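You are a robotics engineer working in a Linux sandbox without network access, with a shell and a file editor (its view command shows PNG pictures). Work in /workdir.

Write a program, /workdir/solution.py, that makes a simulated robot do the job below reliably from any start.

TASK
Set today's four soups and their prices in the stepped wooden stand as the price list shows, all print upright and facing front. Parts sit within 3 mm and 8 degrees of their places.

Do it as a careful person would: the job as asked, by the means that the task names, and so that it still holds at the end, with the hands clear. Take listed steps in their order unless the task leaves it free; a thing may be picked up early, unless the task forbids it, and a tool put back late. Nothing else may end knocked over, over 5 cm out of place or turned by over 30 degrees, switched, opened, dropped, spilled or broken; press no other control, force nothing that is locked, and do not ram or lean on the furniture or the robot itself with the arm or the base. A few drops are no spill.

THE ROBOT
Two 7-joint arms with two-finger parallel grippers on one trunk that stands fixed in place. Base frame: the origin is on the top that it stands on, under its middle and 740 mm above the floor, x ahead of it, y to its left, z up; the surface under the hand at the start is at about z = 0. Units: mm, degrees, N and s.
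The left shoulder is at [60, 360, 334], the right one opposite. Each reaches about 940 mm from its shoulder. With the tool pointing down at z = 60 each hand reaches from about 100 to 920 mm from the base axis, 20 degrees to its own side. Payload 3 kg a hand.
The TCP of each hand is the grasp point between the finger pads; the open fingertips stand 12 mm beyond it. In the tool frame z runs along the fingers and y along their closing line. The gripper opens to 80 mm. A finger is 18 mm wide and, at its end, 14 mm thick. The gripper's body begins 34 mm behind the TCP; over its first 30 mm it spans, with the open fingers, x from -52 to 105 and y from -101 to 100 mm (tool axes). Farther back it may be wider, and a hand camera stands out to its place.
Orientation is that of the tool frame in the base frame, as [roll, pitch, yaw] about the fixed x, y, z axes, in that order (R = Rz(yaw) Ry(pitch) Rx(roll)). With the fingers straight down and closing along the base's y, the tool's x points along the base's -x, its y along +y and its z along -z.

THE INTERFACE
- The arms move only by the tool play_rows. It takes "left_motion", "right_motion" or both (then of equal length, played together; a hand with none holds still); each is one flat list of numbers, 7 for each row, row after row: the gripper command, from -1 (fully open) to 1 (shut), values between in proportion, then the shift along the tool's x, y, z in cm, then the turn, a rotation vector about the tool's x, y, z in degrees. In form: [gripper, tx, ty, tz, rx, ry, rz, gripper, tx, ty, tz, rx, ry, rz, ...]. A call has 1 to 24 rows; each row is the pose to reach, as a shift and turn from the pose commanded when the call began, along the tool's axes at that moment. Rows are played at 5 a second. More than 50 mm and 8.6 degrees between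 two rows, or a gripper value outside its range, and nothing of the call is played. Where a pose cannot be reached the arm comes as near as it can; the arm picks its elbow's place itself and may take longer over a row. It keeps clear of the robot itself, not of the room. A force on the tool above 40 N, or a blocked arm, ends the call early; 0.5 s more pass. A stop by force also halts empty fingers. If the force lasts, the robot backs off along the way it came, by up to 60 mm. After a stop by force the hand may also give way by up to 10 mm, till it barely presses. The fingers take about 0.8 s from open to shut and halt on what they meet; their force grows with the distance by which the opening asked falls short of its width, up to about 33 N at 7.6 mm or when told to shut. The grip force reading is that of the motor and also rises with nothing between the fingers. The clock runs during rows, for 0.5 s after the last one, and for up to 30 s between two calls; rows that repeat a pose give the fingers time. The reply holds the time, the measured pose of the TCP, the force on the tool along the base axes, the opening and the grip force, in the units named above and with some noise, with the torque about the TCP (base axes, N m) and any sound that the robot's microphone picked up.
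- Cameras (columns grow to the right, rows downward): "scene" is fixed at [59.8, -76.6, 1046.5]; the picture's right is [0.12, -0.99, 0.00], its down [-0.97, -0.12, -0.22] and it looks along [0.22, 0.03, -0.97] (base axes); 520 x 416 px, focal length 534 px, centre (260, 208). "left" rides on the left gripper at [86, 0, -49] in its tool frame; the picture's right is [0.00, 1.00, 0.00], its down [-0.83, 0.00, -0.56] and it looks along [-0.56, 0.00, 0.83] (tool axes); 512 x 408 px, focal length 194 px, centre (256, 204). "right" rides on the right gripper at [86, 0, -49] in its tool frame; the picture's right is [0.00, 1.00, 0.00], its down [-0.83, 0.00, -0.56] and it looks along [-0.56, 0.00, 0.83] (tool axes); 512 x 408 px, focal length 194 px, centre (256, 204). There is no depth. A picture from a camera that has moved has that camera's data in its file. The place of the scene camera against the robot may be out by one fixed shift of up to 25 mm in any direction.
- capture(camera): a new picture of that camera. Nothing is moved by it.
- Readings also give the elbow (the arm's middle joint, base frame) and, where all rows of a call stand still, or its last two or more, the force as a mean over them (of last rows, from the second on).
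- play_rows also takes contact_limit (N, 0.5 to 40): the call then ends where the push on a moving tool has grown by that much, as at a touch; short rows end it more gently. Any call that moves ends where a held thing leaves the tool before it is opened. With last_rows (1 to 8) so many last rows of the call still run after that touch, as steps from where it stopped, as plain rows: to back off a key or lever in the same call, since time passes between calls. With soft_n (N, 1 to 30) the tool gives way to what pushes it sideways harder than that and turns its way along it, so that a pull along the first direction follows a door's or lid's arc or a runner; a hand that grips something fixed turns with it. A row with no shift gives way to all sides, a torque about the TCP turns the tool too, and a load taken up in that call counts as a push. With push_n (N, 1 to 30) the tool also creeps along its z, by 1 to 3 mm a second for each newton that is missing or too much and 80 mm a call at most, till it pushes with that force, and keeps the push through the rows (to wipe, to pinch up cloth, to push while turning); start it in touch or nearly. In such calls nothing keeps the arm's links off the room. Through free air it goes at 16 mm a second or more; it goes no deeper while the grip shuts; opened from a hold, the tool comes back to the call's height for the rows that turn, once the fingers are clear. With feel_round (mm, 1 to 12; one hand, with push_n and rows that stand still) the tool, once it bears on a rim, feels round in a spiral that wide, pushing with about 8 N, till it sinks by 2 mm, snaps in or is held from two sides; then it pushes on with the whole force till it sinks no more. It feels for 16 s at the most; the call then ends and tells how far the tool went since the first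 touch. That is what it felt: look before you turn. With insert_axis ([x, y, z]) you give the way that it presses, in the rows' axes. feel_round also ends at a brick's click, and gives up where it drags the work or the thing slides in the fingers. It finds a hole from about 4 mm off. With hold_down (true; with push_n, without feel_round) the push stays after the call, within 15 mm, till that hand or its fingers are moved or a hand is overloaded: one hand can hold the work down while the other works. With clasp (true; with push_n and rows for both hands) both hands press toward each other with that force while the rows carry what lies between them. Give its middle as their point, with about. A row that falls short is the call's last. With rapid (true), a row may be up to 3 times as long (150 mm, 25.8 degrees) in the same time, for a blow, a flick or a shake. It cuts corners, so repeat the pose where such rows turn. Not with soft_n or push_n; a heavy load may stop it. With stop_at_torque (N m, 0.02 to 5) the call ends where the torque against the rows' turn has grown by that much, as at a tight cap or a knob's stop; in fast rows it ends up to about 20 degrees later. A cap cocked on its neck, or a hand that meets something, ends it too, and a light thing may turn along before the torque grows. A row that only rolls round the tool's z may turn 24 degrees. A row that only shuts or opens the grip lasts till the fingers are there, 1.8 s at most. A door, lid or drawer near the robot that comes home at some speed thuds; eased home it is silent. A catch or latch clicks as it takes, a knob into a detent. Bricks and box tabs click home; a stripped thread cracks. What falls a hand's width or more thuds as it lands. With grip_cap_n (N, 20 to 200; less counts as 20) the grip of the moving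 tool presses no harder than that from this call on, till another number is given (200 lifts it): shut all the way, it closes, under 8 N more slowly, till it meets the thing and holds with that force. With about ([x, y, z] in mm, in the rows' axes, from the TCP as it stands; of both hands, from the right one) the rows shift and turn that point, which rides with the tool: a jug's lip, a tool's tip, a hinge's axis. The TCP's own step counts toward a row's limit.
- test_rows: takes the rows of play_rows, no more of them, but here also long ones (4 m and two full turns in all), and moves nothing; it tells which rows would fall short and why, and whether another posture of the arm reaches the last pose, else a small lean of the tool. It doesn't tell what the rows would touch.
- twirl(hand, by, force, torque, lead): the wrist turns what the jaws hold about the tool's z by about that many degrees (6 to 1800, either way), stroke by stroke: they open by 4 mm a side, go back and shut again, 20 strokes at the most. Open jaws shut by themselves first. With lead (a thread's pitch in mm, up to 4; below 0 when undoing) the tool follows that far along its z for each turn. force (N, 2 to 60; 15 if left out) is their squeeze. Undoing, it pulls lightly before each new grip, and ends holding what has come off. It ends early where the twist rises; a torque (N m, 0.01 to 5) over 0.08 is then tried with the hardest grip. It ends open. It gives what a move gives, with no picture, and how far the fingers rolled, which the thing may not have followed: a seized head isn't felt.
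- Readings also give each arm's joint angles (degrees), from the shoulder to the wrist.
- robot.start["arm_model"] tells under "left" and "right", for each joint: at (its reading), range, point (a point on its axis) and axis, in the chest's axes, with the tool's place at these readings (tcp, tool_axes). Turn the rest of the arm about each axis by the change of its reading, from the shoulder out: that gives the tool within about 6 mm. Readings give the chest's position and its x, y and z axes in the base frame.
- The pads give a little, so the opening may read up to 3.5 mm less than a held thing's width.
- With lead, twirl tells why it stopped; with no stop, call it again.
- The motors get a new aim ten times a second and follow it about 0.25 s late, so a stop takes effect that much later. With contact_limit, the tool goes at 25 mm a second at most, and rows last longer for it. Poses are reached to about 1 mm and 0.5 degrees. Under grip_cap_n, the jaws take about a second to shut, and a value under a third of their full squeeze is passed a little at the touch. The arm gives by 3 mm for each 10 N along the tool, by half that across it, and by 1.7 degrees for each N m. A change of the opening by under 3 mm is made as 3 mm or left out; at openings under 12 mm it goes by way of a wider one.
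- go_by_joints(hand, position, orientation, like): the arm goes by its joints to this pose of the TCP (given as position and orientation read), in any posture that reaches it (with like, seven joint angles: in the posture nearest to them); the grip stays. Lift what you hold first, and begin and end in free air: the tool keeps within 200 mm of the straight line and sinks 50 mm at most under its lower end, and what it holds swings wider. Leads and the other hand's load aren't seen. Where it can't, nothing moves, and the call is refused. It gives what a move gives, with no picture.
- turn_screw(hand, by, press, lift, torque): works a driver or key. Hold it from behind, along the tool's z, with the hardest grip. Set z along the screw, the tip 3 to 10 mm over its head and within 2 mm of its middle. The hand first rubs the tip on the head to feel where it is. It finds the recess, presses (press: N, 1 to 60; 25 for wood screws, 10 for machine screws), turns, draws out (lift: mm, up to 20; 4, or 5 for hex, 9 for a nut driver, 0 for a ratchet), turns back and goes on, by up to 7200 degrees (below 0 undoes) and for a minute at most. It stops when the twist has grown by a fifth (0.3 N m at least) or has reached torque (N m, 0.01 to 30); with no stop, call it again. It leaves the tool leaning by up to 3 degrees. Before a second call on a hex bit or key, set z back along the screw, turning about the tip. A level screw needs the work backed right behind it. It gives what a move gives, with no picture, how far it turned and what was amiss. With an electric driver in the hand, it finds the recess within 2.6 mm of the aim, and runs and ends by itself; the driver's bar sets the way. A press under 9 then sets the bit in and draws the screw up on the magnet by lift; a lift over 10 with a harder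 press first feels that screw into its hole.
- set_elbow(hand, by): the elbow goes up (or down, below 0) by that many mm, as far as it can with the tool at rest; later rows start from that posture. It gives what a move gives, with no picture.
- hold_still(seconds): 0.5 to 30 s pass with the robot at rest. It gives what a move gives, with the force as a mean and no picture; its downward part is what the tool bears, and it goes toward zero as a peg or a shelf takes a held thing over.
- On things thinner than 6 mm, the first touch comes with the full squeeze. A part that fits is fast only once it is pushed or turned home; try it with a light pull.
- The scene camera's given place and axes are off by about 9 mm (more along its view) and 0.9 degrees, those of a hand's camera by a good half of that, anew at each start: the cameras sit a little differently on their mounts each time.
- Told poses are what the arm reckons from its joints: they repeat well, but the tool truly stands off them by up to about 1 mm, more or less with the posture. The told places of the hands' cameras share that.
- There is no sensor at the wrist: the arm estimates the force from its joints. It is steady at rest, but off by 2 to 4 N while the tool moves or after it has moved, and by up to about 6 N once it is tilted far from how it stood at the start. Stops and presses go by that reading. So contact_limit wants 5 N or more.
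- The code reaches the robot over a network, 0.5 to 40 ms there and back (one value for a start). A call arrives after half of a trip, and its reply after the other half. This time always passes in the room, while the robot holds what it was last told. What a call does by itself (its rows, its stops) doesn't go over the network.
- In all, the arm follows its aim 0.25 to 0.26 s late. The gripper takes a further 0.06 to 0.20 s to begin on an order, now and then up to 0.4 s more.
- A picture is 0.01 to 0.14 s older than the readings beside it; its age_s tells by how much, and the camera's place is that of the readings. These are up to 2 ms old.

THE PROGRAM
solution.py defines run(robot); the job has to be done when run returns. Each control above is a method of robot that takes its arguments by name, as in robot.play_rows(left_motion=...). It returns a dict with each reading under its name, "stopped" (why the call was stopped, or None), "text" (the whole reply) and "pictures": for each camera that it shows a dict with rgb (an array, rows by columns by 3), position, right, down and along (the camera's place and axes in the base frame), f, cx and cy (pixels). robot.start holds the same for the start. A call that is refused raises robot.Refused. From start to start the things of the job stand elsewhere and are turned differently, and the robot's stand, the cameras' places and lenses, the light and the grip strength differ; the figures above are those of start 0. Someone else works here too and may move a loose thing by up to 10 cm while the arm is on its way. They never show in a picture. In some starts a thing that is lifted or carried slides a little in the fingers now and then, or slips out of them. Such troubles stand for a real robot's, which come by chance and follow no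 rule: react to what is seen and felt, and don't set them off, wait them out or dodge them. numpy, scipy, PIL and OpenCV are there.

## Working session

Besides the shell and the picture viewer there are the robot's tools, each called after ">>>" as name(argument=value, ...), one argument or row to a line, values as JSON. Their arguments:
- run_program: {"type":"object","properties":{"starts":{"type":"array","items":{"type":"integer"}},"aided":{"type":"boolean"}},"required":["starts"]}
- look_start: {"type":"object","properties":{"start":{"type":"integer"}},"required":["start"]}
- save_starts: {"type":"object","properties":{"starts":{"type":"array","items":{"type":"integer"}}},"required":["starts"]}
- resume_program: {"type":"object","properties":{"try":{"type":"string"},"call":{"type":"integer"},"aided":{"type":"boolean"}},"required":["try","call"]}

Start 0 reads:
time: 0.0
left_position: [542.6, -69.6, 315.9]
left_orientation: [-180.0, -0.1, -179.9]
left_wrist_force: [0.0, 0.0, 0.0]
left_ft_torque: [0.0, 0.0, 0.0]
left_opening: 80.0
left_grip_force: 0.0
left_joint angles: [38.5, 17.9, 3.6, 97.0, -1.2, 65.2, 42.5]
left_elbow: [194.0, 246.9, 610.0]
right_position: [573.2, -359.9, 316.1]
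right_orientation: [-180.0, 0.0, -180.0]
right_wrist_force: [0.0, 0.0, 0.0]
right_ft_torque: [0.0, 0.0, 0.0]
right_opening: 80.0
right_grip_force: 0.1
right_joint angles: [0.2, -4.8, -0.2, 126.7, 0.0, 58.1, 0.0]
right_elbow: [116.0, -360.1, 656.0]
chest position: [-0.0, 0.1, 333.8]
chest axes: [[1.0, 0.0, 0.0], [0.0, 1.0, 0.0], [0.0, 0.0, 1.0]]
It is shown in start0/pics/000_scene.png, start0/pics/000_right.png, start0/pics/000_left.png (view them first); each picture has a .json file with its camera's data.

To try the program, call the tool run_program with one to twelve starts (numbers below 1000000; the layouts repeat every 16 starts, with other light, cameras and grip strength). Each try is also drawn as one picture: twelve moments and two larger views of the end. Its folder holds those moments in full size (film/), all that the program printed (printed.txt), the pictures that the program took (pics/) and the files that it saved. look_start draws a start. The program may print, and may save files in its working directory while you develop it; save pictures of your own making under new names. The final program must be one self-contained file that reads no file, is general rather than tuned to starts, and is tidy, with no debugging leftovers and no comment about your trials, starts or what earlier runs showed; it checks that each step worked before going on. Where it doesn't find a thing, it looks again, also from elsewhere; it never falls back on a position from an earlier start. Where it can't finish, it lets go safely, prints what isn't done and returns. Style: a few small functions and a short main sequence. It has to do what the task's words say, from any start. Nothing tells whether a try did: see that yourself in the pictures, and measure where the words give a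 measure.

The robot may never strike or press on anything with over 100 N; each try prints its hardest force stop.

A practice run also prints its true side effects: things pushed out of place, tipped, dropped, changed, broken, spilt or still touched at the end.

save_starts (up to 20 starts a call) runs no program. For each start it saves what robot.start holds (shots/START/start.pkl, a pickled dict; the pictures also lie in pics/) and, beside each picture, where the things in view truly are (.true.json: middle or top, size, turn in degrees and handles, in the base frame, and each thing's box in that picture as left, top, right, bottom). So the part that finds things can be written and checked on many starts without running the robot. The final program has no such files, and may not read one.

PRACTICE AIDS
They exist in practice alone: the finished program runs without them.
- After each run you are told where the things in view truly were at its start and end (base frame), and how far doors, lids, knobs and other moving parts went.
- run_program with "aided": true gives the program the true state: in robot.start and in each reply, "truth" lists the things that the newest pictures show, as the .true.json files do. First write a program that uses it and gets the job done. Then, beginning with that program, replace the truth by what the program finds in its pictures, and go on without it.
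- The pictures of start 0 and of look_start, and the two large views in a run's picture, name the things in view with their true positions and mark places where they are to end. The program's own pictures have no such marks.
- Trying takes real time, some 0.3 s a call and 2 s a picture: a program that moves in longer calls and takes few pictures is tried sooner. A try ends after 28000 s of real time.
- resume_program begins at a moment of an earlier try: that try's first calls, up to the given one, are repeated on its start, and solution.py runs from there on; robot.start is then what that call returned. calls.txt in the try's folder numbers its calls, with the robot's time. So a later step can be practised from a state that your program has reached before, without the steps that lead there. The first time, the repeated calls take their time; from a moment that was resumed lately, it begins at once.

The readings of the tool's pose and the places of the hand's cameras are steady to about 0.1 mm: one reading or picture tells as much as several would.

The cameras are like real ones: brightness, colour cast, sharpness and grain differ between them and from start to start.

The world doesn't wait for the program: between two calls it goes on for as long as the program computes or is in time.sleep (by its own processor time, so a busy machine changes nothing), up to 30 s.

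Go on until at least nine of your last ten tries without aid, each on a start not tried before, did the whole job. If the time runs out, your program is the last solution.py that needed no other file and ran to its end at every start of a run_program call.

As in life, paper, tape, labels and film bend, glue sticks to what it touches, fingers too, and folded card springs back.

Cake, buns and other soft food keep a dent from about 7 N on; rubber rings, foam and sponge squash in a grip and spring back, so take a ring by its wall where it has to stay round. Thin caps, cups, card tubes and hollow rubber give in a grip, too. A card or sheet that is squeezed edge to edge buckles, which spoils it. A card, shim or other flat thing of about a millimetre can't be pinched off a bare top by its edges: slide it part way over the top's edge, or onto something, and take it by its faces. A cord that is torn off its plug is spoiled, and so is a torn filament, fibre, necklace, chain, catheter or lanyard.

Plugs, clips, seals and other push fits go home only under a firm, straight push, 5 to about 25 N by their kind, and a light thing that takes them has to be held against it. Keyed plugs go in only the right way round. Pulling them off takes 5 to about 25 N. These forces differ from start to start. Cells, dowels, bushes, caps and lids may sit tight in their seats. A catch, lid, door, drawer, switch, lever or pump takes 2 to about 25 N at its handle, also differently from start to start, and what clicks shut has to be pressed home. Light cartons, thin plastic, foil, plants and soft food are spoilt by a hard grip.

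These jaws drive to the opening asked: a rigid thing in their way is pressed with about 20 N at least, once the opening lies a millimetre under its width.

```bash
cd /workdir; ls -laR . | head -50; cat start0/pics/*.json; nproc; python3 -c "import cv2, scipy, numpy; print(cv2.__version__, scipy.__version__, numpy.__version__)"; pip list 2>/dev/null
```

```text
.:
total 16
drwxr-xr-x  4 agent agent 4096 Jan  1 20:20 .
drwxr-xr-x 22 root  root  4096 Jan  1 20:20 ..
drwxr-xr-x  2 agent agent 4096 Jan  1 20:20 pics
drwxr-xr-x  3 agent agent 4096 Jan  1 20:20 start0

./pics:
total 8
drwxr-xr-x 2 agent agent 4096 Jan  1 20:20 .
drwxr-xr-x 4 agent agent 4096 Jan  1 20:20 ..

./start0:
total 12
drwxr-xr-x 3 agent agent 4096 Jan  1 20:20 .
drwxr-xr-x 4 agent agent 4096 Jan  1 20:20 ..
drwxr-xr-x 2 agent agent 4096 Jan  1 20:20 pics

./start0/pics:
total 960
drwxr-xr-x 2 agent agent   4096 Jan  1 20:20 .
drwxr-xr-x 3 agent agent   4096 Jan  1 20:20 ..
-rw-r--r-- 1 agent agent    191 Jan  1  1970 000_left.json
-rw-r--r-- 1 agent agent 282694 Jan  1  1970 000_left.png
-rw-r--r-- 1 agent agent    194 Jan  1  1970 000_right.json
-rw-r--r-- 1 agent agent 330531 Jan  1  1970 000_right.png
-rw-r--r-- 1 agent agent    194 Jan  1  1970 000_scene.json
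-rw-r--r-- 1 agent agent 340615 Jan  1  1970 000_scene.png
{"position": [455.8, -70.2, 364.8], "right": [-0.0002, 1.0, 0.0003], "down": [0.827, -0.0001, 0.5623], "along": [0.5623, 0.0004, -0.827], "f": 193.7, "cx": 256.0, "cy": 204.0, "age_s": 0.024}{"position": [488.5, -360.4, 366.1], "right": [0.0017, 1.0, 0.0006], "down": [0.8262, -0.0016, 0.5634], "along": [0.5634, -0.0005, -0.8262], "f": 193.7, "cx": 256.0, "cy": 204.0, "age_s": 0.015}{"position": [59.8, -76.6, 1046.5], "right": [0.1221, -0.9925, 0.0], "down": [-0.9673, -0.119, -0.2239], "along": [0.2222, 0.0273, -0.9746], "f": 534.3, "cx": 260.0, "cy": 208.0, "age_s": 0.043}2
4.12.0 1.16.1 2.3.5
```

View /workdir/start0/pics/000_scene.png

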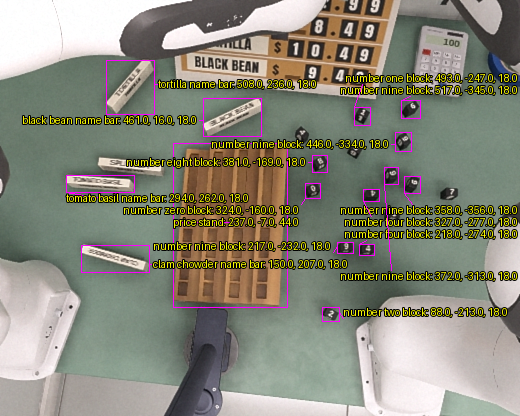

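View /workdir/start0/pics/000_right.png

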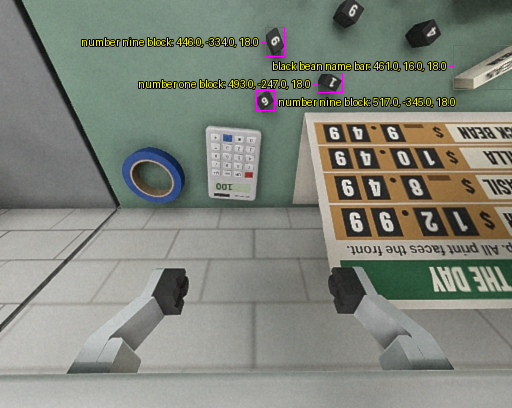

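View /workdir/start0/pics/000_left.png

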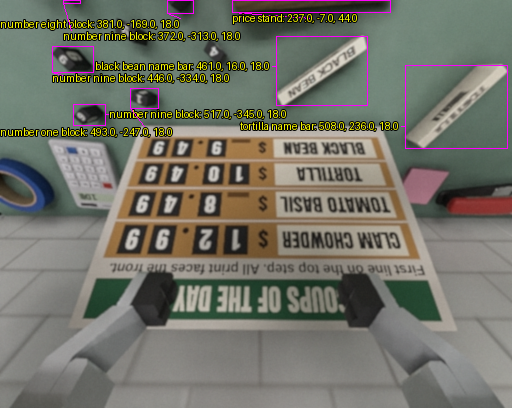

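>>> save_starts(
  starts=[0,1,2,3,4,5,6,7,8,9,10,11,12,13,14,15],
)

```text
shots/0: start.pkl, pics/000_scene.true.json, pics/000_right.true.json, pics/000_left.true.json
shots/1: start.pkl, pics/000_scene.true.json, pics/000_right.true.json, pics/000_left.true.json
shots/2: start.pkl, pics/000_scene.true.json, pics/000_right.true.json, pics/000_left.true.json
shots/3: start.pkl, pics/000_scene.true.json, pics/000_right.true.json, pics/000_left.true.json
shots/4: start.pkl, pics/000_scene.true.json, pics/000_right.true.json, pics/000_left.true.json
shots/5: start.pkl, pics/000_scene.true.json, pics/000_right.true.json, pics/000_left.true.json
shots/6: start.pkl, pics/000_scene.true.json, pics/000_right.true.json, pics/000_left.true.json
shots/7: start.pkl, pics/000_scene.true.json, pics/000_right.true.json, pics/000_left.true.json
shots/8: start.pkl, pics/000_scene.true.json, pics/000_right.true.json, pics/000_left.true.json
shots/9: start.pkl, pics/000_scene.true.json, pics/000_right.true.json, pics/000_left.true.json
shots/10: start.pkl, pics/000_scene.true.json, pics/000_right.true.json, pics/000_left.true.json
shots/11: start.pkl, pics/000_scene.true.json, pics/000_right.true.json, pics/000_left.true.json
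shots/12: start.pkl, pics/000_scene.true.json, pics/000_right.true.json, pics/000_left.true.json
shots/13: start.pkl, pics/000_scene.true.json, pics/000_right.true.json, pics/000_left.true.json
shots/14: start.pkl, pics/000_scene.true.json, pics/000_right.true.json, pics/000_left.true.json
shots/15: start.pkl, pics/000_scene.true.json, pics/000_right.true.json, pics/000_left.true.json
```

>>> look_start(
  start=1,
)

```text
time: 0.0
left_position: [650.3, 55.2, 268.6]
left_orientation: [180.0, 0.0, -180.0]
left_wrist_force: [0.0, 0.0, 0.0]
left_ft_torque: [0.0, 0.0, 0.0]
left_opening: 80.0
left_grip_force: 0.1
left_joint angles: [21.9, 23.5, 6.3, 95.9, -2.9, 60.8, 29.0]
left_elbow: [243.1, 277.1, 591.2]
right_position: [468.4, -481.3, 290.9]
right_orientation: [-180.0, 0.0, 180.0]
right_wrist_force: [0.0, 0.0, 0.0]
right_ft_torque: [0.0, 0.0, 0.0]
right_opening: 80.0
right_grip_force: 0.1
right_joint angles: [-17.7, -18.1, 1.1, 144.6, 0.4, 53.5, -16.9]
right_elbow: [42.1, -352.0, 659.8]
chest position: [-0.1, -0.1, 334.2]
chest axes: [[1.0, 0.0004, 0.0], [-0.0004, 1.0, 0.0], [0.0, 0.0, 1.0]]
pictures: runs/002_start1/pics/000_scene.png, runs/002_start1/pics/000_right.png, runs/002_start1/pics/000_left.png
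```

```bash
cd /workdir; ls -R shots/0 runs; cat shots/0/pics/000_scene.true.json; echo; cat shots/0/pics/000_left.true.json; echo; cat shots/0/pics/000_right.true.json; python3 -c "
import pickle
s=pickle.load(open('shots/0/start.pkl','rb'))
for k,v in s.items():
    if k!='pictures': print(k,v)
print(s['pictures']['left'].keys())
"
```

```text
runs:
002_start1

runs/002_start1:
pics

runs/002_start1/pics:
000_left.json
000_left.png
000_right.json
000_right.png
000_scene.json
000_scene.png

shots/0:
pics
start.pkl

shots/0/pics:
000_left.json
000_left.png
000_left.true.json
000_right.json
000_right.png
000_right.true.json
000_scene.json
000_scene.png
000_scene.true.json
{"time_s": 0.0, "things": [{"name": "price stand", "centre": [237.0, -7.0, 44.0], "size": [302.0, 200.0, 88.0], "yaw": -177.0, "tilt": 0, "foot_top_z": [0.0, 88.0], "box": [173, 143, 287, 307]}, {"name": "clam chowder name bar", "centre": [150.0, 207.0, 18.0], "size": [125.0, 16.0, 36.0], "yaw": 81.0, "tilt": 0, "foot_top_z": [0.0, 36.0], "box": [81, 245, 149, 272]}, {"name": "number two block", "centre": [88.0, -213.0, 18.0], "size": [24.0, 16.0, 36.0], "yaw": -111.0, "tilt": 0, "foot_top_z": [0.0, 36.0], "box": [322, 307, 339, 321]}, {"name": "number nine block", "centre": [517.0, -345.0, 18.0], "size": [24.0, 16.0, 36.0], "yaw": 124.0, "tilt": 0, "foot_top_z": [0.0, 36.0], "box": [401, 100, 420, 118]}, {"name": "number nine block", "centre": [358.0, -356.0, 18.0], "size": [24.0, 16.0, 36.0], "yaw": 164.0, "tilt": 0, "foot_top_z": [0.0, 36.0], "box": [404, 176, 420, 193]}, {"name": "tomato basil name bar", "centre": [294.0, 262.0, 18.0], "size": [125.0, 16.0, 36.0], "yaw": -88.0, "tilt": 0, "foot_top_z": [0.0, 36.0], "box": [66, 175, 134, 192]}, {"name": "number eight block", "centre": [381.0, -169.0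, 18.0], "size": [24.0, 16.0, 36.0], "yaw": -57.0, "tilt": 0, "foot_top_z": [0.0, 36.0], "box": [312, 155, 327, 172]}, {"name": "number four block", "centre": [327.0, -277.0, 18.0], "size": [24.0, 16.0, 36.0], "yaw": 93.0, "tilt": 0, "foot_top_z": [0.0, 36.0], "box": [363, 189, 379, 201]}, {"name": "number nine block", "centre": [446.0, -334.0, 18.0], "size": [24.0, 16.0, 36.0], "yaw": -149.0, "tilt": 0, "foot_top_z": [0.0, 36.0], "box": [395, 132, 411, 151]}, {"name": "tortilla name bar", "centre": [508.0, 236.0, 18.0], "size": [125.0, 16.0, 36.0], "yaw": -30.0, "tilt": 0, "foot_top_z": [0.0, 36.0], "box": [106, 60, 154, 114]}, {"name": "number one block", "centre": [493.0, -247.0, 18.0], "size": [24.0, 16.0, 36.0], "yaw": -114.0, "tilt": 0, "foot_top_z": [0.0, 36.0], "box": [354, 107, 370, 125]}, {"name": "number zero block", "centre": [324.0, -160.0, 18.0], "size": [24.0, 16.0, 36.0], "yaw": -66.0, "tilt": 0, "foot_top_z": [0.0, 36.0], "box": [305, 183, 320, 198]}, {"name": "number four block", "centre": [218.0, -274.0, 18.0], "size": [24.0, 16.0, 36.0], "yaw": -86.0, "tilt": 0, "foot_top_z": [0.0, 36.0], "box": [359, 244, 374, 255]}, {"name": "number nine block", "centre": [217.0, -232.0, 18.0], "size": [24.0, 16.0, 36.0], "yaw": -82.0, "tilt": 0, "foot_top_z": [0.0, 36.0], "box": [337, 242, 353, 253]}, {"name": "black bean name bar", "centre": [461.0, 16.0, 18.0], "size": [125.0, 16.0, 36.0], "yaw": -57.0, "tilt": 0, "foot_top_z": [0.0, 36.0], "box": [203, 98, 261, 136]}, {"name": "number nine block", "centre": [372.0, -313.0, 18.0], "size": [24.0, 16.0, 36.0], "yaw": -168.0, "tilt": 0, "foot_top_z": [0.0, 36.0], "box": [384, 167, 398, 184]}]}
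{"time_s": 0.0, "things": [{"name": "price stand", "centre": [237.0, -7.0, 44.0], "size": [302.0, 200.0, 88.0], "yaw": -177.0, "tilt": 0, "foot_top_z": [0.0, 88.0], "box": [232, 0, 390, 12]}, {"name": "clam chowder name bar", "centre": [150.0, 207.0, 18.0], "size": [125.0, 16.0, 36.0], "yaw": 81.0, "tilt": 0, "foot_top_z": [0.0, 36.0]}, {"name": "number two block", "centre": [88.0, -213.0, 18.0], "size": [24.0, 16.0, 36.0], "yaw": -111.0, "tilt": 0, "foot_top_z": [0.0, 36.0]}, {"name": "number nine block", "centre": [517.0, -345.0, 18.0], "size": [24.0, 16.0, 36.0], "yaw": 124.0, "tilt": 0, "foot_top_z": [0.0, 36.0], "box": [73, 104, 105, 125]}, {"name": "number nine block", "centre": [358.0, -356.0, 18.0], "size": [24.0, 16.0, 36.0], "yaw": 164.0, "tilt": 0, "foot_top_z": [0.0, 36.0]}, {"name": "tomato basil name bar", "centre": [294.0, 262.0, 18.0], "size": [125.0, 16.0, 36.0], "yaw": -88.0, "tilt": 0, "foot_top_z": [0.0, 36.0]}, {"name": "number eight block", "centre": [381.0, -169.0, 18.0], "size": [24.0, 16.0, 36.0], "yaw": -57.0, "tilt": 0, "foot_top_z": [0.0, 36.0], "box": [167, 0, 193, 13]}, {"name": "number four block", "centre": [327.0, -277.0, 18.0], "size": [24.0, 16.0, 36.0], "yaw": 93.0, "tilt": 0, "foot_top_z": [0.0, 36.0]}, {"name": "number nine block", "centre": [446.0, -334.0, 18.0], "size": [24.0, 16.0, 36.0], "yaw": -149.0, "tilt": 0, "foot_top_z": [0.0, 36.0], "box": [52, 46, 93, 72]}, {"name": "tortilla name bar", "centre": [508.0, 236.0, 18.0], "size": [125.0, 16.0, 36.0], "yaw": -30.0, "tilt": 0, "foot_top_z": [0.0, 36.0], "box": [405, 65, 507, 148]}, {"name": "number one block", "centre": [493.0, -247.0, 18.0], "size": [24.0, 16.0, 36.0], "yaw": -114.0, "tilt": 0, "foot_top_z": [0.0, 36.0], "box": [130, 88, 158, 108]}, {"name": "number zero block",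 "centre": [324.0, -160.0, 18.0], "size": [24.0, 16.0, 36.0], "yaw": -66.0, "tilt": 0, "foot_top_z": [0.0, 36.0]}, {"name": "number four block", "centre": [218.0, -274.0, 18.0], "size": [24.0, 16.0, 36.0], "yaw": -86.0, "tilt": 0, "foot_top_z": [0.0, 36.0]}, {"name": "number nine block", "centre": [217.0, -232.0, 18.0], "size": [24.0, 16.0, 36.0], "yaw": -82.0, "tilt": 0, "foot_top_z": [0.0, 36.0]}, {"name": "black bean name bar", "centre": [461.0, 16.0, 18.0], "size": [125.0, 16.0, 36.0], "yaw": -57.0, "tilt": 0, "foot_top_z": [0.0, 36.0], "box": [276, 36, 367, 105]}, {"name": "number nine block", "centre": [372.0, -313.0, 18.0], "size": [24.0, 16.0, 36.0], "yaw": -168.0, "tilt": 0, "foot_top_z": [0.0, 36.0], "box": [63, 0, 80, 3]}]}
{"time_s": 0.0, "things": [{"name": "price stand", "centre": [237.0, -7.0, 44.0], "size": [302.0, 200.0, 88.0], "yaw": -177.0, "tilt": 0, "foot_top_z": [0.0, 88.0]}, {"name": "clam chowder name bar", "centre": [150.0, 207.0, 18.0], "size": [125.0, 16.0, 36.0], "yaw": 81.0, "tilt": 0, "foot_top_z": [0.0, 36.0]}, {"name": "number two block", "centre": [88.0, -213.0, 18.0], "size": [24.0, 16.0, 36.0], "yaw": -111.0, "tilt": 0, "foot_top_z": [0.0, 36.0]}, {"name": "number nine block", "centre": [517.0, -345.0, 18.0], "size": [24.0, 16.0, 36.0], "yaw": 124.0, "tilt": 0, "foot_top_z": [0.0, 36.0], "box": [256, 90, 274, 110]}, {"name": "number nine block", "centre": [358.0, -356.0, 18.0], "size": [24.0, 16.0, 36.0], "yaw": 164.0, "tilt": 0, "foot_top_z": [0.0, 36.0]}, {"name": "tomato basil name bar", "centre": [294.0, 262.0, 18.0], "size": [125.0, 16.0, 36.0], "yaw": -88.0, "tilt": 0, "foot_top_z": [0.0, 36.0]}, {"name": "number eight block", "centre": [381.0, -169.0, 18.0], "size": [24.0, 16.0, 36.0], "yaw": -57.0, "tilt": 0, "foot_top_z": [0.0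, 36.0]}, {"name": "number four block", "centre": [327.0, -277.0, 18.0], "size": [24.0, 16.0, 36.0], "yaw": 93.0, "tilt": 0, "foot_top_z": [0.0, 36.0]}, {"name": "number nine block", "centre": [446.0, -334.0, 18.0], "size": [24.0, 16.0, 36.0], "yaw": -149.0, "tilt": 0, "foot_top_z": [0.0, 36.0], "box": [265, 27, 284, 56]}, {"name": "tortilla name bar", "centre": [508.0, 236.0, 18.0], "size": [125.0, 16.0, 36.0], "yaw": -30.0, "tilt": 0, "foot_top_z": [0.0, 36.0]}, {"name": "number one block", "centre": [493.0, -247.0, 18.0], "size": [24.0, 16.0, 36.0], "yaw": -114.0, "tilt": 0, "foot_top_z": [0.0, 36.0], "box": [317, 73, 342, 92]}, {"name": "number zero block", "centre": [324.0, -160.0, 18.0], "size": [24.0, 16.0, 36.0], "yaw": -66.0, "tilt": 0, "foot_top_z": [0.0, 36.0]}, {"name": "number four block", "centre": [218.0, -274.0, 18.0], "size": [24.0, 16.0, 36.0], "yaw": -86.0, "tilt": 0, "foot_top_z": [0.0, 36.0]}, {"name": "number nine block", "centre": [217.0, -232.0, 18.0], "size": [24.0, 16.0, 36.0], "yaw": -82.0, "tilt": 0, "foot_top_z": [0.0, 36.0]}, {"name": "black bean name bar", "centre": [461.0, 16.0, 18.0], "size": [125.0, 16.0, 36.0], "yaw": -57.0, "tilt": 0, "foot_top_z": [0.0, 36.0], "box": [453, 45, 512, 89]}, {"name": "number nine block", "centre": [372.0, -313.0, 18.0], "size": [24.0, 16.0, 36.0], "yaw": -168.0, "tilt": 0, "foot_top_z": [0.0, 36.0]}]}stopped None
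text time: 0.0
left_position: [542.6, -69.6, 315.9]
left_orientation: [-180.0, -0.1, -179.9]
left_wrist_force: [0.0, 0.0, 0.0]
left_ft_torque: [0.0, 0.0, 0.0]
left_opening: 80.0
left_grip_force: 0.0
left_joint angles: [38.5, 17.9, 3.6, 97.0, -1.2, 65.2, 42.5]
left_elbow: [194.0, 246.9, 610.0]
right_position: [573.2, -359.9, 316.1]
right_orientation: [-180.0, 0.0, -180.0]
right_wrist_force: [0.0, 0.0, 0.0]
right_ft_torque: [0.0, 0.0, 0.0]
right_opening: 80.0
right_grip_force: 0.1
right_joint angles: [0.2, -4.8, -0.2, 126.7, 0.0, 58.1, 0.0]
right_elbow: [116.0, -360.1, 656.0]
chest position: [-0.0, 0.1, 333.8]
chest axes: [[1.0, 0.0, 0.0], [0.0, 1.0, 0.0], [0.0, 0.0, 1.0]]
time 0.0
left_position [542.6, -69.6, 315.9]
left_orientation [-180.0, -0.1, -179.9]
left_wrist_force [0.0, 0.0, 0.0]
left_ft_torque [0.0, 0.0, 0.0]
left_opening 80.0
left_grip_force 0.0
left_joint angles [38.5, 17.9, 3.6, 97.0, -1.2, 65.2, 42.5]
left_elbow [194.0, 246.9, 610.0]
right_position [573.2, -359.9, 316.1]
right_orientation [-180.0, 0.0, -180.0]
right_wrist_force [0.0, 0.0, 0.0]
right_ft_torque [0.0, 0.0, 0.0]
right_opening 80.0
right_grip_force 0.1
right_joint angles [0.2, -4.8, -0.2, 126.7, 0.0, 58.1, 0.0]
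right_elbow [116.0, -360.1, 656.0]
chest position [-0.0, 0.1, 333.8]
chest axes [[1.0, 0.0, 0.0], [0.0, 1.0, 0.0], [0.0, 0.0, 1.0]]
arm_model {'left': {'at': [38.52, 17.86, 3.58, 97.02, -1.16, 65.21, 42.51], 'range': [[-164.0, 164.0], [-99.0, 99.0], [-164.0, 164.0], [6.0, 174.0], [-164.0, 164.0], [-33.0, 179.0], [-209.0, 119.0]], 'point': [[60.0, 360.0, 0.0], [60.0, 360.0, 0.0], [135.8, 299.6, 300.8], [193.9, 246.8, 275.6], [477.8, -10.4, 189.1], [477.8, -10.4, 189.1], [542.7, -69.8, 82.0]], 'axis': [[0.0, 0.0, -1.0], [0.6228, 0.7824, 0.0], [-0.2399, 0.191, -0.9518], [0.6681, 0.7438, -0.0192], [-0.6697, 0.6124, 0.4201], [0.6745, 0.7382, -0.0007], [0.0012, 0.0, 1.0]], 'slides': [False, False, False, False, False, False, False], 'tcp': [542.6, -69.8, -18.0], 'tool_axes': [[-1.0, -0.0015, 0.0012], [-0.0015, 1.0, 0.0], [-0.0012, 0.0, -1.0]]}, 'right': {'at': [0.24, -4.84, -0.23, 126.74, -0.02, 58.09, 0.02], 'range': [[-164.0, 164.0], [-99.0, 99.0], [-164.0, 164.0], [6.0, 174.0], [-164.0, 164.0], [-33.0, 179.0], [-209.0, 119.0]], 'point': [[60.0, -360.0, 0.0], [60.0, -360.0, 0.0], [33.3, -360.1, 314.9], [115.6, -360.1, 321.9], [485.2, -360.0, 189.0], [485.2, -360.0, 189.0], [573.2, -359.9, 82.0]], 'axis': [[0.0, 0.0, 1.0], [-0.0042, 1.0, 0.0], [-0.0843, -0.0004, 0.9964], [-0.0002, 1.0, 0.0003], [0.849, 0.0004, -0.5284], [-0.0004, 1.0, 0.0001], [0.0002, 0.0001, -1.0]], 'slides': [False, False, False, False, False, False, False], 'tcp': [573.2, -359.9, -18.0], 'tool_axes': [[-1.0, -0.0001, -0.0002], [-0.0001, 1.0, 0.0001], [0.0002, 0.0001, -1.0]]}}
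dict_keys(['position', 'right', 'down', 'along', 'f', 'cx', 'cy', 'age_s', 'rgb'])
```

View /workdir/runs/002_start1/pics/000_scene.png

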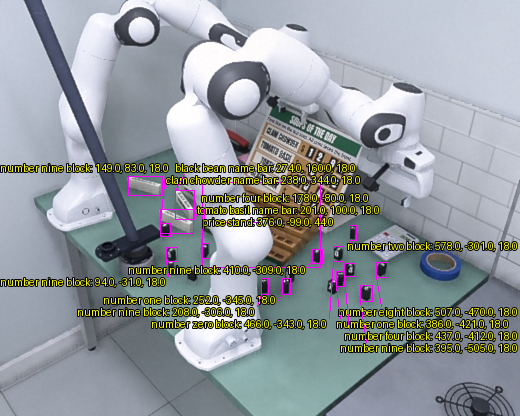

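```bash
cd /workdir; mkdir -p dev; cat > dev/mont.py <<'E'
import cv2,numpy as np,sys
def mont(files,cols,out,scale=1):
    ims=[cv2.imread(f) if isinstance(f,str) else f for f in files]
    h=max(i.shape[0] for i in ims);w=max(i.shape[1] for i in ims)
    rows=(len(ims)+cols-1)//cols
    M=np.zeros((rows*h,cols*w,3),np.uint8)
    for k,i in enumerate(ims):
        if i.ndim==2: i=cv2.cvtColor(i,cv2.COLOR_GRAY2BGR)
        M[k//cols*h:k//cols*h+i.shape[0],k%cols*w:k%cols*w+i.shape[1]]=i
    if scale!=1: M=cv2.resize(M,None,fx=scale,fy=scale,interpolation=cv2.INTER_CUBIC if scale>1 else cv2.INTER_AREA)
    cv2.imwrite(out,M)
if __name__=='__main__':
    mont(sys.argv[4:],int(sys.argv[2]),sys.argv[1],float(sys.argv[3]))
E
python3 dev/mont.py dev/a.png 3 1 shots/{0,1,2,3,4,5,6,7}/pics/000_scene.png
python3 dev/mont.py dev/b.png 3 1 shots/{8,9,10,11,12,13,14,15}/pics/000_scene.png
python3 - <<'E'
import pickle,json
for s in range(16):
    st=pickle.load(open(f'shots/{s}/start.pkl','rb'))
    print(s,st['left_position'],st['right_position'],st['chest position'],{k:(v['rgb'].shape,v['f']) for k,v in st['pictures'].items()},st['pictures']['scene']['position'])
    th={}
    for c in ['scene','left','right']:
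        for t in json.load(open(f'shots/{s}/pics/000_{c}.true.json'))['things']:
            th[(t['name'],tuple(t['centre']))]=t
    print('    ',' | '.join(f"{t['name'].replace('number ','').replace(' block','').replace(' name bar','')} {int(t['centre'][0])},{int(t['centre'][1])},{int(t['centre'][2])} y{int(t['yaw'])}"+(f" {t['size']}" if t['size'] not in ([24,16,36],[125,16,36]) else '')+(f" tilt{t['tilt']}" if t['tilt'] else '') for t in sorted(th.values(),key=lambda t:t['name'])))
E
```

```text
0 [542.6, -69.6, 315.9] [573.2, -359.9, 316.1] [-0.0, 0.1, 333.8] {'scene': ((416, 520, 3), 534.3), 'right': ((408, 512, 3), 193.7), 'left': ((408, 512, 3), 193.7)} [  59.8  -76.6 1046.5]
     black bean 461,16,18 y-57 | clam chowder 150,207,18 y81 | eight 381,-169,18 y-57 | four 327,-277,18 y93 | four 218,-274,18 y-86 | nine 517,-345,18 y124 | nine 358,-356,18 y164 | nine 446,-334,18 y-149 | nine 217,-232,18 y-82 | nine 372,-313,18 y-168 | one 493,-247,18 y-114 | two 88,-213,18 y-111 | zero 324,-160,18 y-66 | price stand 237,-7,44 y-177 [302.0, 200.0, 88.0] | tomato basil 294,262,18 y-88 | tortilla 508,236,18 y-30
1 [650.3, 55.2, 268.6] [468.4, -481.3, 290.9] [-0.1, -0.1, 334.2] {'scene': ((416, 520, 3), 571.5), 'right': ((408, 512, 3), 193.7), 'left': ((408, 512, 3), 193.7)} [ -603.3 -1170.3  1067.2]
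     black bean 274,160,18 y-105 | clam chowder 238,344,18 y114 | eight 507,-470,18 y179 | four 178,-80,18 y-150 | four 437,-412,18 y-31 | nine 410,-309,18 y111 | nine 94,-31,18 y-82 | nine 208,-306,18 y56 | nine 395,-505,18 y98 | nine 149,83,18 y119 | one 252,-345,18 y-126 | one 386,-421,18 y-126 | two 578,-301,18 y40 | zero 466,-343,18 y-86 | price stand 376,-99,44 y-77 [302.0, 200.0, 88.0] | tomato basil 201,100,18 y103
2 [555.0, -75.6, 317.5] [376.3, -387.9, 345.9] [0.1, -0.0, 334.1] {'scene': ((416, 520, 3), 224.8), 'right': ((408, 512, 3), 193.7), 'left': ((408, 512, 3), 193.7)} [-85.9  -6.7 855.2]
     black bean 161,85,18 y32 | clam chowder 279,304,18 y-96 | eight 85,-166,18 y65 | four 486,-532,18 y113 | four 151,-235,18 y-166 | nine 219,-169,18 y-31 | nine 294,-502,18 y148 | nine 189,-112,18 y142 | nine 146,11,18 y-14 | one 271,-434,18 y99 | one 388,-313,18 y-125 | two 173,-178,18 y84 | zero 521,-328,18 y137 | price stand 358,-42,44 y-91 [302.0, 200.0, 88.0] | tomato basil 118,-31,18 y-179 | tortilla 401,231,18 y-100
3 [548.9, 111.2, 276.5] [490.4, -345.9, 278.9] [-0.0, 0.2, 333.9] {'scene': ((416, 520, 3), 450.1), 'right': ((408, 512, 3), 193.7), 'left': ((408, 512, 3), 193.7)} [ -78.4 -156.  1064.1]
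     black bean 258,416,18 y-108 | clam chowder 379,502,18 y4 | eight 133,26,18 y-173 | four 274,-340,18 y-30 | four 431,-78,18 y127 | nine 106,-28,18 y143 | nine 168,-42,18 y43 | nine 203,3,18 y55 | nine 527,-274,18 y37 | one 204,-226,18 y32 | one 400,-240,18 y-140 | two 249,-189,18 y-166 | zero 392,-180,18 y-176 | price stand 359,139,44 y-95 [302.0, 200.0, 88.0] | tomato basil 176,294,18 y-108 | tortilla 459,424,18 y0
4 [662.5, 0.2, 275.5] [377.2, -461.9, 366.0] [0.1, 0.1, 333.9] {'scene': ((416, 520, 3), 521.4), 'right': ((408, 512, 3), 193.7), 'left': ((408, 512, 3), 193.7)} [ -58.6 -636.2  833.6]
     black bean 272,237,18 y98 | clam chowder 453,252,18 y95 | eight 132,-458,18 y-168 | four 343,-251,18 y-62 | four 541,-311,18 y-63 | nine 492,-347,18 y131 | nine 341,-372,18 y138 | nine 256,-490,18 y-87 | nine 465,-232,18 y-90 | one 294,-386,18 y-142 | one 185,-294,18 y-60 | two 450,-356,18 y-120 | zero 389,-535,18 y-132 | price stand 318,-64,44 y86 [302.0, 200.0, 88.0] | tomato basil 177,206,18 y142 | tortilla 476,-22,18 y76
5 [552.7, -32.1, 269.7] [457.6, -491.7, 302.5] [0.0, 0.1, 333.9] {'scene': ((416, 520, 3), 476.2), 'right': ((408, 512, 3), 193.7), 'left': ((408, 512, 3), 193.7)} [  48.6 -887.3  628.9]
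     black bean 263,210,18 y-118 | clam chowder 529,233,18 y89 | eight 484,-231,18 y17 | four 276,-212,18 y-117 | four 209,-241,18 y92 | nine 308,-412,18 y-92 | nine 364,-288,18 y14 | nine 242,-295,18 y120 | nine 386,-470,18 y59 | nine 256,-516,18 y53 | one 459,-478,18 y108 | one 165,-429,18 y145 | two 358,-351,18 y-143 | zero 294,-470,18 y66 | price stand 279,-43,44 y-2 [302.0, 200.0, 88.0] | tortilla 415,173,18 y-125
6 [517.5, 145.1, 363.7] [576.7, -343.3, 336.9] [-0.0, -0.1, 334.0] {'scene': ((416, 520, 3), 227.7), 'right': ((408, 512, 3), 193.7), 'left': ((408, 512, 3), 193.7)} [-91.7  27.7 854.7]
     clam chowder 411,492,18 y85 | eight 356,-59,18 y-148 | four 423,-88,18 y-43 | four 239,-263,18 y-9 | nine 352,-227,18 y91 | nine 438,-24,18 y-145 | nine 71,164,18 y78 | nine 179,-158,18 y-41 | nine 307,-84,18 y-168 | one 116,-26,18 y153 | one 393,7,18 y-29 | two 110,94,18 y3 | zero 203,-103,18 y176 | price stand 337,201,44 y-90 [302.0, 200.0, 88.0] | tomato basil 148,187,18 y-84 | tortilla 305,583,18 y171
7 [573.5, 34.5, 338.7] [462.8, -375.6, 282.2] [0.0, 0.1, 334.0] {'scene': ((416, 520, 3), 226.1), 'right': ((408, 512, 3), 193.7), 'left': ((408, 512, 3), 193.7)} [-74.8  19.1 865.4]
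     black bean 271,418,18 y-97 | clam chowder 187,304,18 y81 | eight 455,-154,18 y-102 | four 98,-17,18 y123 | four 168,-227,18 y-115 | nine 198,-298,18 y116 | nine 475,-44,18 y137 | nine 239,-191,18 y48 | nine 296,-223,18 y29 | one 456,-91,18 y114 | one 268,-309,18 y-140 | two 90,-77,18 y149 | zero 214,-123,18 y77 | price stand 331,109,44 y89 [302.0, 200.0, 88.0] | tomato basil 123,169,18 y166 | tortilla 464,378,18 y-18
8 [544.6, -44.9, 297.1] [402.8, -447.8, 368.2] [0.1, -0.1, 334.0] {'scene': ((416, 520, 3), 463.6), 'right': ((408, 512, 3), 193.7), 'left': ((408, 512, 3), 193.7)} [ -62.8  -56.2 1070.2]
     black bean 192,240,18 y88 | clam chowder 409,292,18 y-70 | eight 109,-46,18 y-80 | four 221,-218,18 y12 | four 237,-324,18 y-75 | nine 366,-445,18 y88 | nine 367,-220,18 y-106 | nine 202,44,18 y-3 | nine 409,-397,18 y166 | one 139,97,18 y-162 | one 222,-121,18 y-45 | two 409,-325,18 y-72 | zero 464,-177,18 y-103 | price stand 367,30,44 y-93 [302.0, 200.0, 88.0] | tomato basil 505,422,18 y-159 | tortilla 52,209,18 y-146
9 [627.6, 289.8, 366.0] [581.3, -185.6, 333.5] [-0.1, 0.1, 334.2] {'scene': ((416, 520, 3), 383.7), 'right': ((408, 512, 3), 193.7), 'left': ((408, 512, 3), 193.7)} [  94.8 -107.9 1046.7]
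     black bean 434,539,18 y-38 | clam chowder 234,542,18 y41 | eight 256,-212,18 y45 | four 432,-37,18 y-44 | four 101,78,18 y163 | nine 359,-37,18 y36 | nine 155,283,18 y89 | nine 118,203,18 y-20 | nine 197,-294,18 y61 | one 499,171,18 y-38 | one 280,-5,18 y144 | two 447,-152,18 y19 | zero 486,-25,18 y120 | price stand 363,207,44 y90 [302.0, 200.0, 88.0] | tomato basil 210,205,18 y-108 | tortilla 527,477,18 y93
10 [517.7, -29.6, 293.2] [398.6, -535.7, 319.6] [-0.1, 0.0, 334.0] {'scene': ((416, 520, 3), 509.8), 'right': ((408, 512, 3), 193.7), 'left': ((408, 512, 3), 193.7)} [-127.9  -61.9 1112.6]
     black bean 104,184,18 y-17 | clam chowder 390,320,18 y-93 | eight 238,1,18 y-132 | four 464,-271,18 y-64 | four 254,-385,18 y110 | nine 115,-94,18 y-94 | nine 356,-221,18 y80 | nine 514,-288,18 y61 | nine 498,-202,18 y68 | one 400,-175,18 y-46 | one 95,14,18 y-38 | two 132,-183,18 y34 | zero 192,-280,18 y-53 | price stand 387,25,44 y94 [302.0, 200.0, 88.0] | tomato basil 261,269,18 y123 | tortilla 470,336,18 y98
11 [513.0, -22.7, 269.4] [461.7, -497.2, 288.1] [-0.2, 0.0, 333.9] {'scene': ((416, 520, 3), 433.6), 'right': ((408, 512, 3), 193.7), 'left': ((408, 512, 3), 193.7)} [  87.1 -834.7  675.2]
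     black bean 298,256,18 y-84 | clam chowder 420,217,18 y-81 | eight 400,-423,18 y-70 | four 337,-251,18 y-162 | four 383,-278,18 y-108 | four 210,-395,18 y52 | nine 414,-380,18 y-91 | nine 506,-191,18 y-141 | nine 438,-331,18 y73 | nine 210,-212,18 y-30 | one 443,-152,18 y83 | one 327,-158,18 y140 | two 273,-535,18 y-15 | zero 263,-246,18 y92 | price stand 309,4,44 y5 [302.0, 200.0, 88.0] | tortilla 215,292,18 y83
12 [483.2, 42.0, 369.4] [572.2, -360.1, 240.5] [0.1, -0.1, 333.9] {'scene': ((416, 520, 3), 571.5), 'right': ((408, 512, 3), 193.7), 'left': ((408, 512, 3), 193.7)} [ -672.6 -1965.6   761.4]
     black bean 224,355,18 y-12 | clam chowder 480,181,18 y-85 | eight 287,-367,18 y-14 | four 80,-25,18 y-43 | nine 401,-412,18 y-12 | nine 374,-277,18 y-179 | nine 479,-80,18 y92 | nine 407,-188,18 y168 | nine 478,-165,18 y59 | one 440,-252,18 y155 | one 158,70,18 y-179 | two 68,-125,18 y22 | zero 282,-160,18 y113 | price stand 341,69,44 y-89 [302.0, 200.0, 88.0] | tomato basil 138,210,18 y112 | tortilla 565,340,18 y-77
13 [574.4, 110.1, 343.6] [517.1, -404.0, 265.1] [-0.1, -0.1, 333.9] {'scene': ((416, 520, 3), 487.4), 'right': ((408, 512, 3), 193.7), 'left': ((408, 512, 3), 193.7)} [ -66.  -146.8 1106.1]
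     black bean 371,470,18 y72 | clam chowder 487,500,18 y-127 | eight 453,-14,18 y-80 | four 409,-222,18 y131 | four 438,52,18 y-121 | nine 296,-132,18 y-129 | nine 345,-102,18 y-70 | nine -2,-113,18 y171 | nine 207,-284,18 y16 | one 143,260,18 y-158 | one 437,-61,18 y27 | two 302,-47,18 y-32 | zero 126,-32,18 y-92 | price stand 291,179,44 y94 [302.0, 200.0, 88.0] | tomato basil 428,367,18 y92 | tortilla 211,476,18 y-105
14 [630.0, -26.8, 358.0] [400.2, -393.8, 315.2] [0.0, -0.0, 333.9] {'scene': ((416, 520, 3), 515.0), 'right': ((408, 512, 3), 193.7), 'left': ((408, 512, 3), 193.7)} [   6.4  -34.7 1014.2]
     black bean 244,146,18 y-175 | clam chowder 83,161,18 y-1 | eight 494,-310,18 y-121 | four 488,51,18 y13 | four 241,-331,18 y-12 | nine 461,-177,18 y23 | nine 450,98,18 y157 | nine 155,-226,18 y144 | nine 479,-228,18 y-125 | nine 322,-272,18 y-107 | one 300,-531,18 y-175 | two 370,-545,18 y104 | zero 405,-353,18 y-136 | price stand 315,-63,44 y-89 [302.0, 200.0, 88.0] | tomato basil 392,243,18 y100 | tortilla 510,220,18 y-4
15 [550.0, 264.9, 327.7] [573.5, -218.4, 299.3] [-0.1, -0.2, 334.0] {'scene': ((416, 520, 3), 445.6), 'right': ((408, 512, 3), 193.7), 'left': ((408, 512, 3), 193.7)} [   9.5  -93.  1060.7]
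     black bean 122,224,18 y-136 | clam chowder 479,263,18 y-93 | eight 198,58,18 y166 | four 487,-117,18 y143 | four 308,-242,18 y32 | nine 352,-47,18 y-94 | nine 527,-165,18 y-40 | nine 167,-177,18 y79 | nine 188,11,18 y74 | one 507,17,18 y-98 | one 432,-309,18 y81 | two 358,-138,18 y28 | zero 141,-7,18 y-72 | price stand 346,141,44 y-90 [302.0, 200.0, 88.0] | tomato basil 226,383,18 y-104 | tortilla 390,456,18 y-109
```

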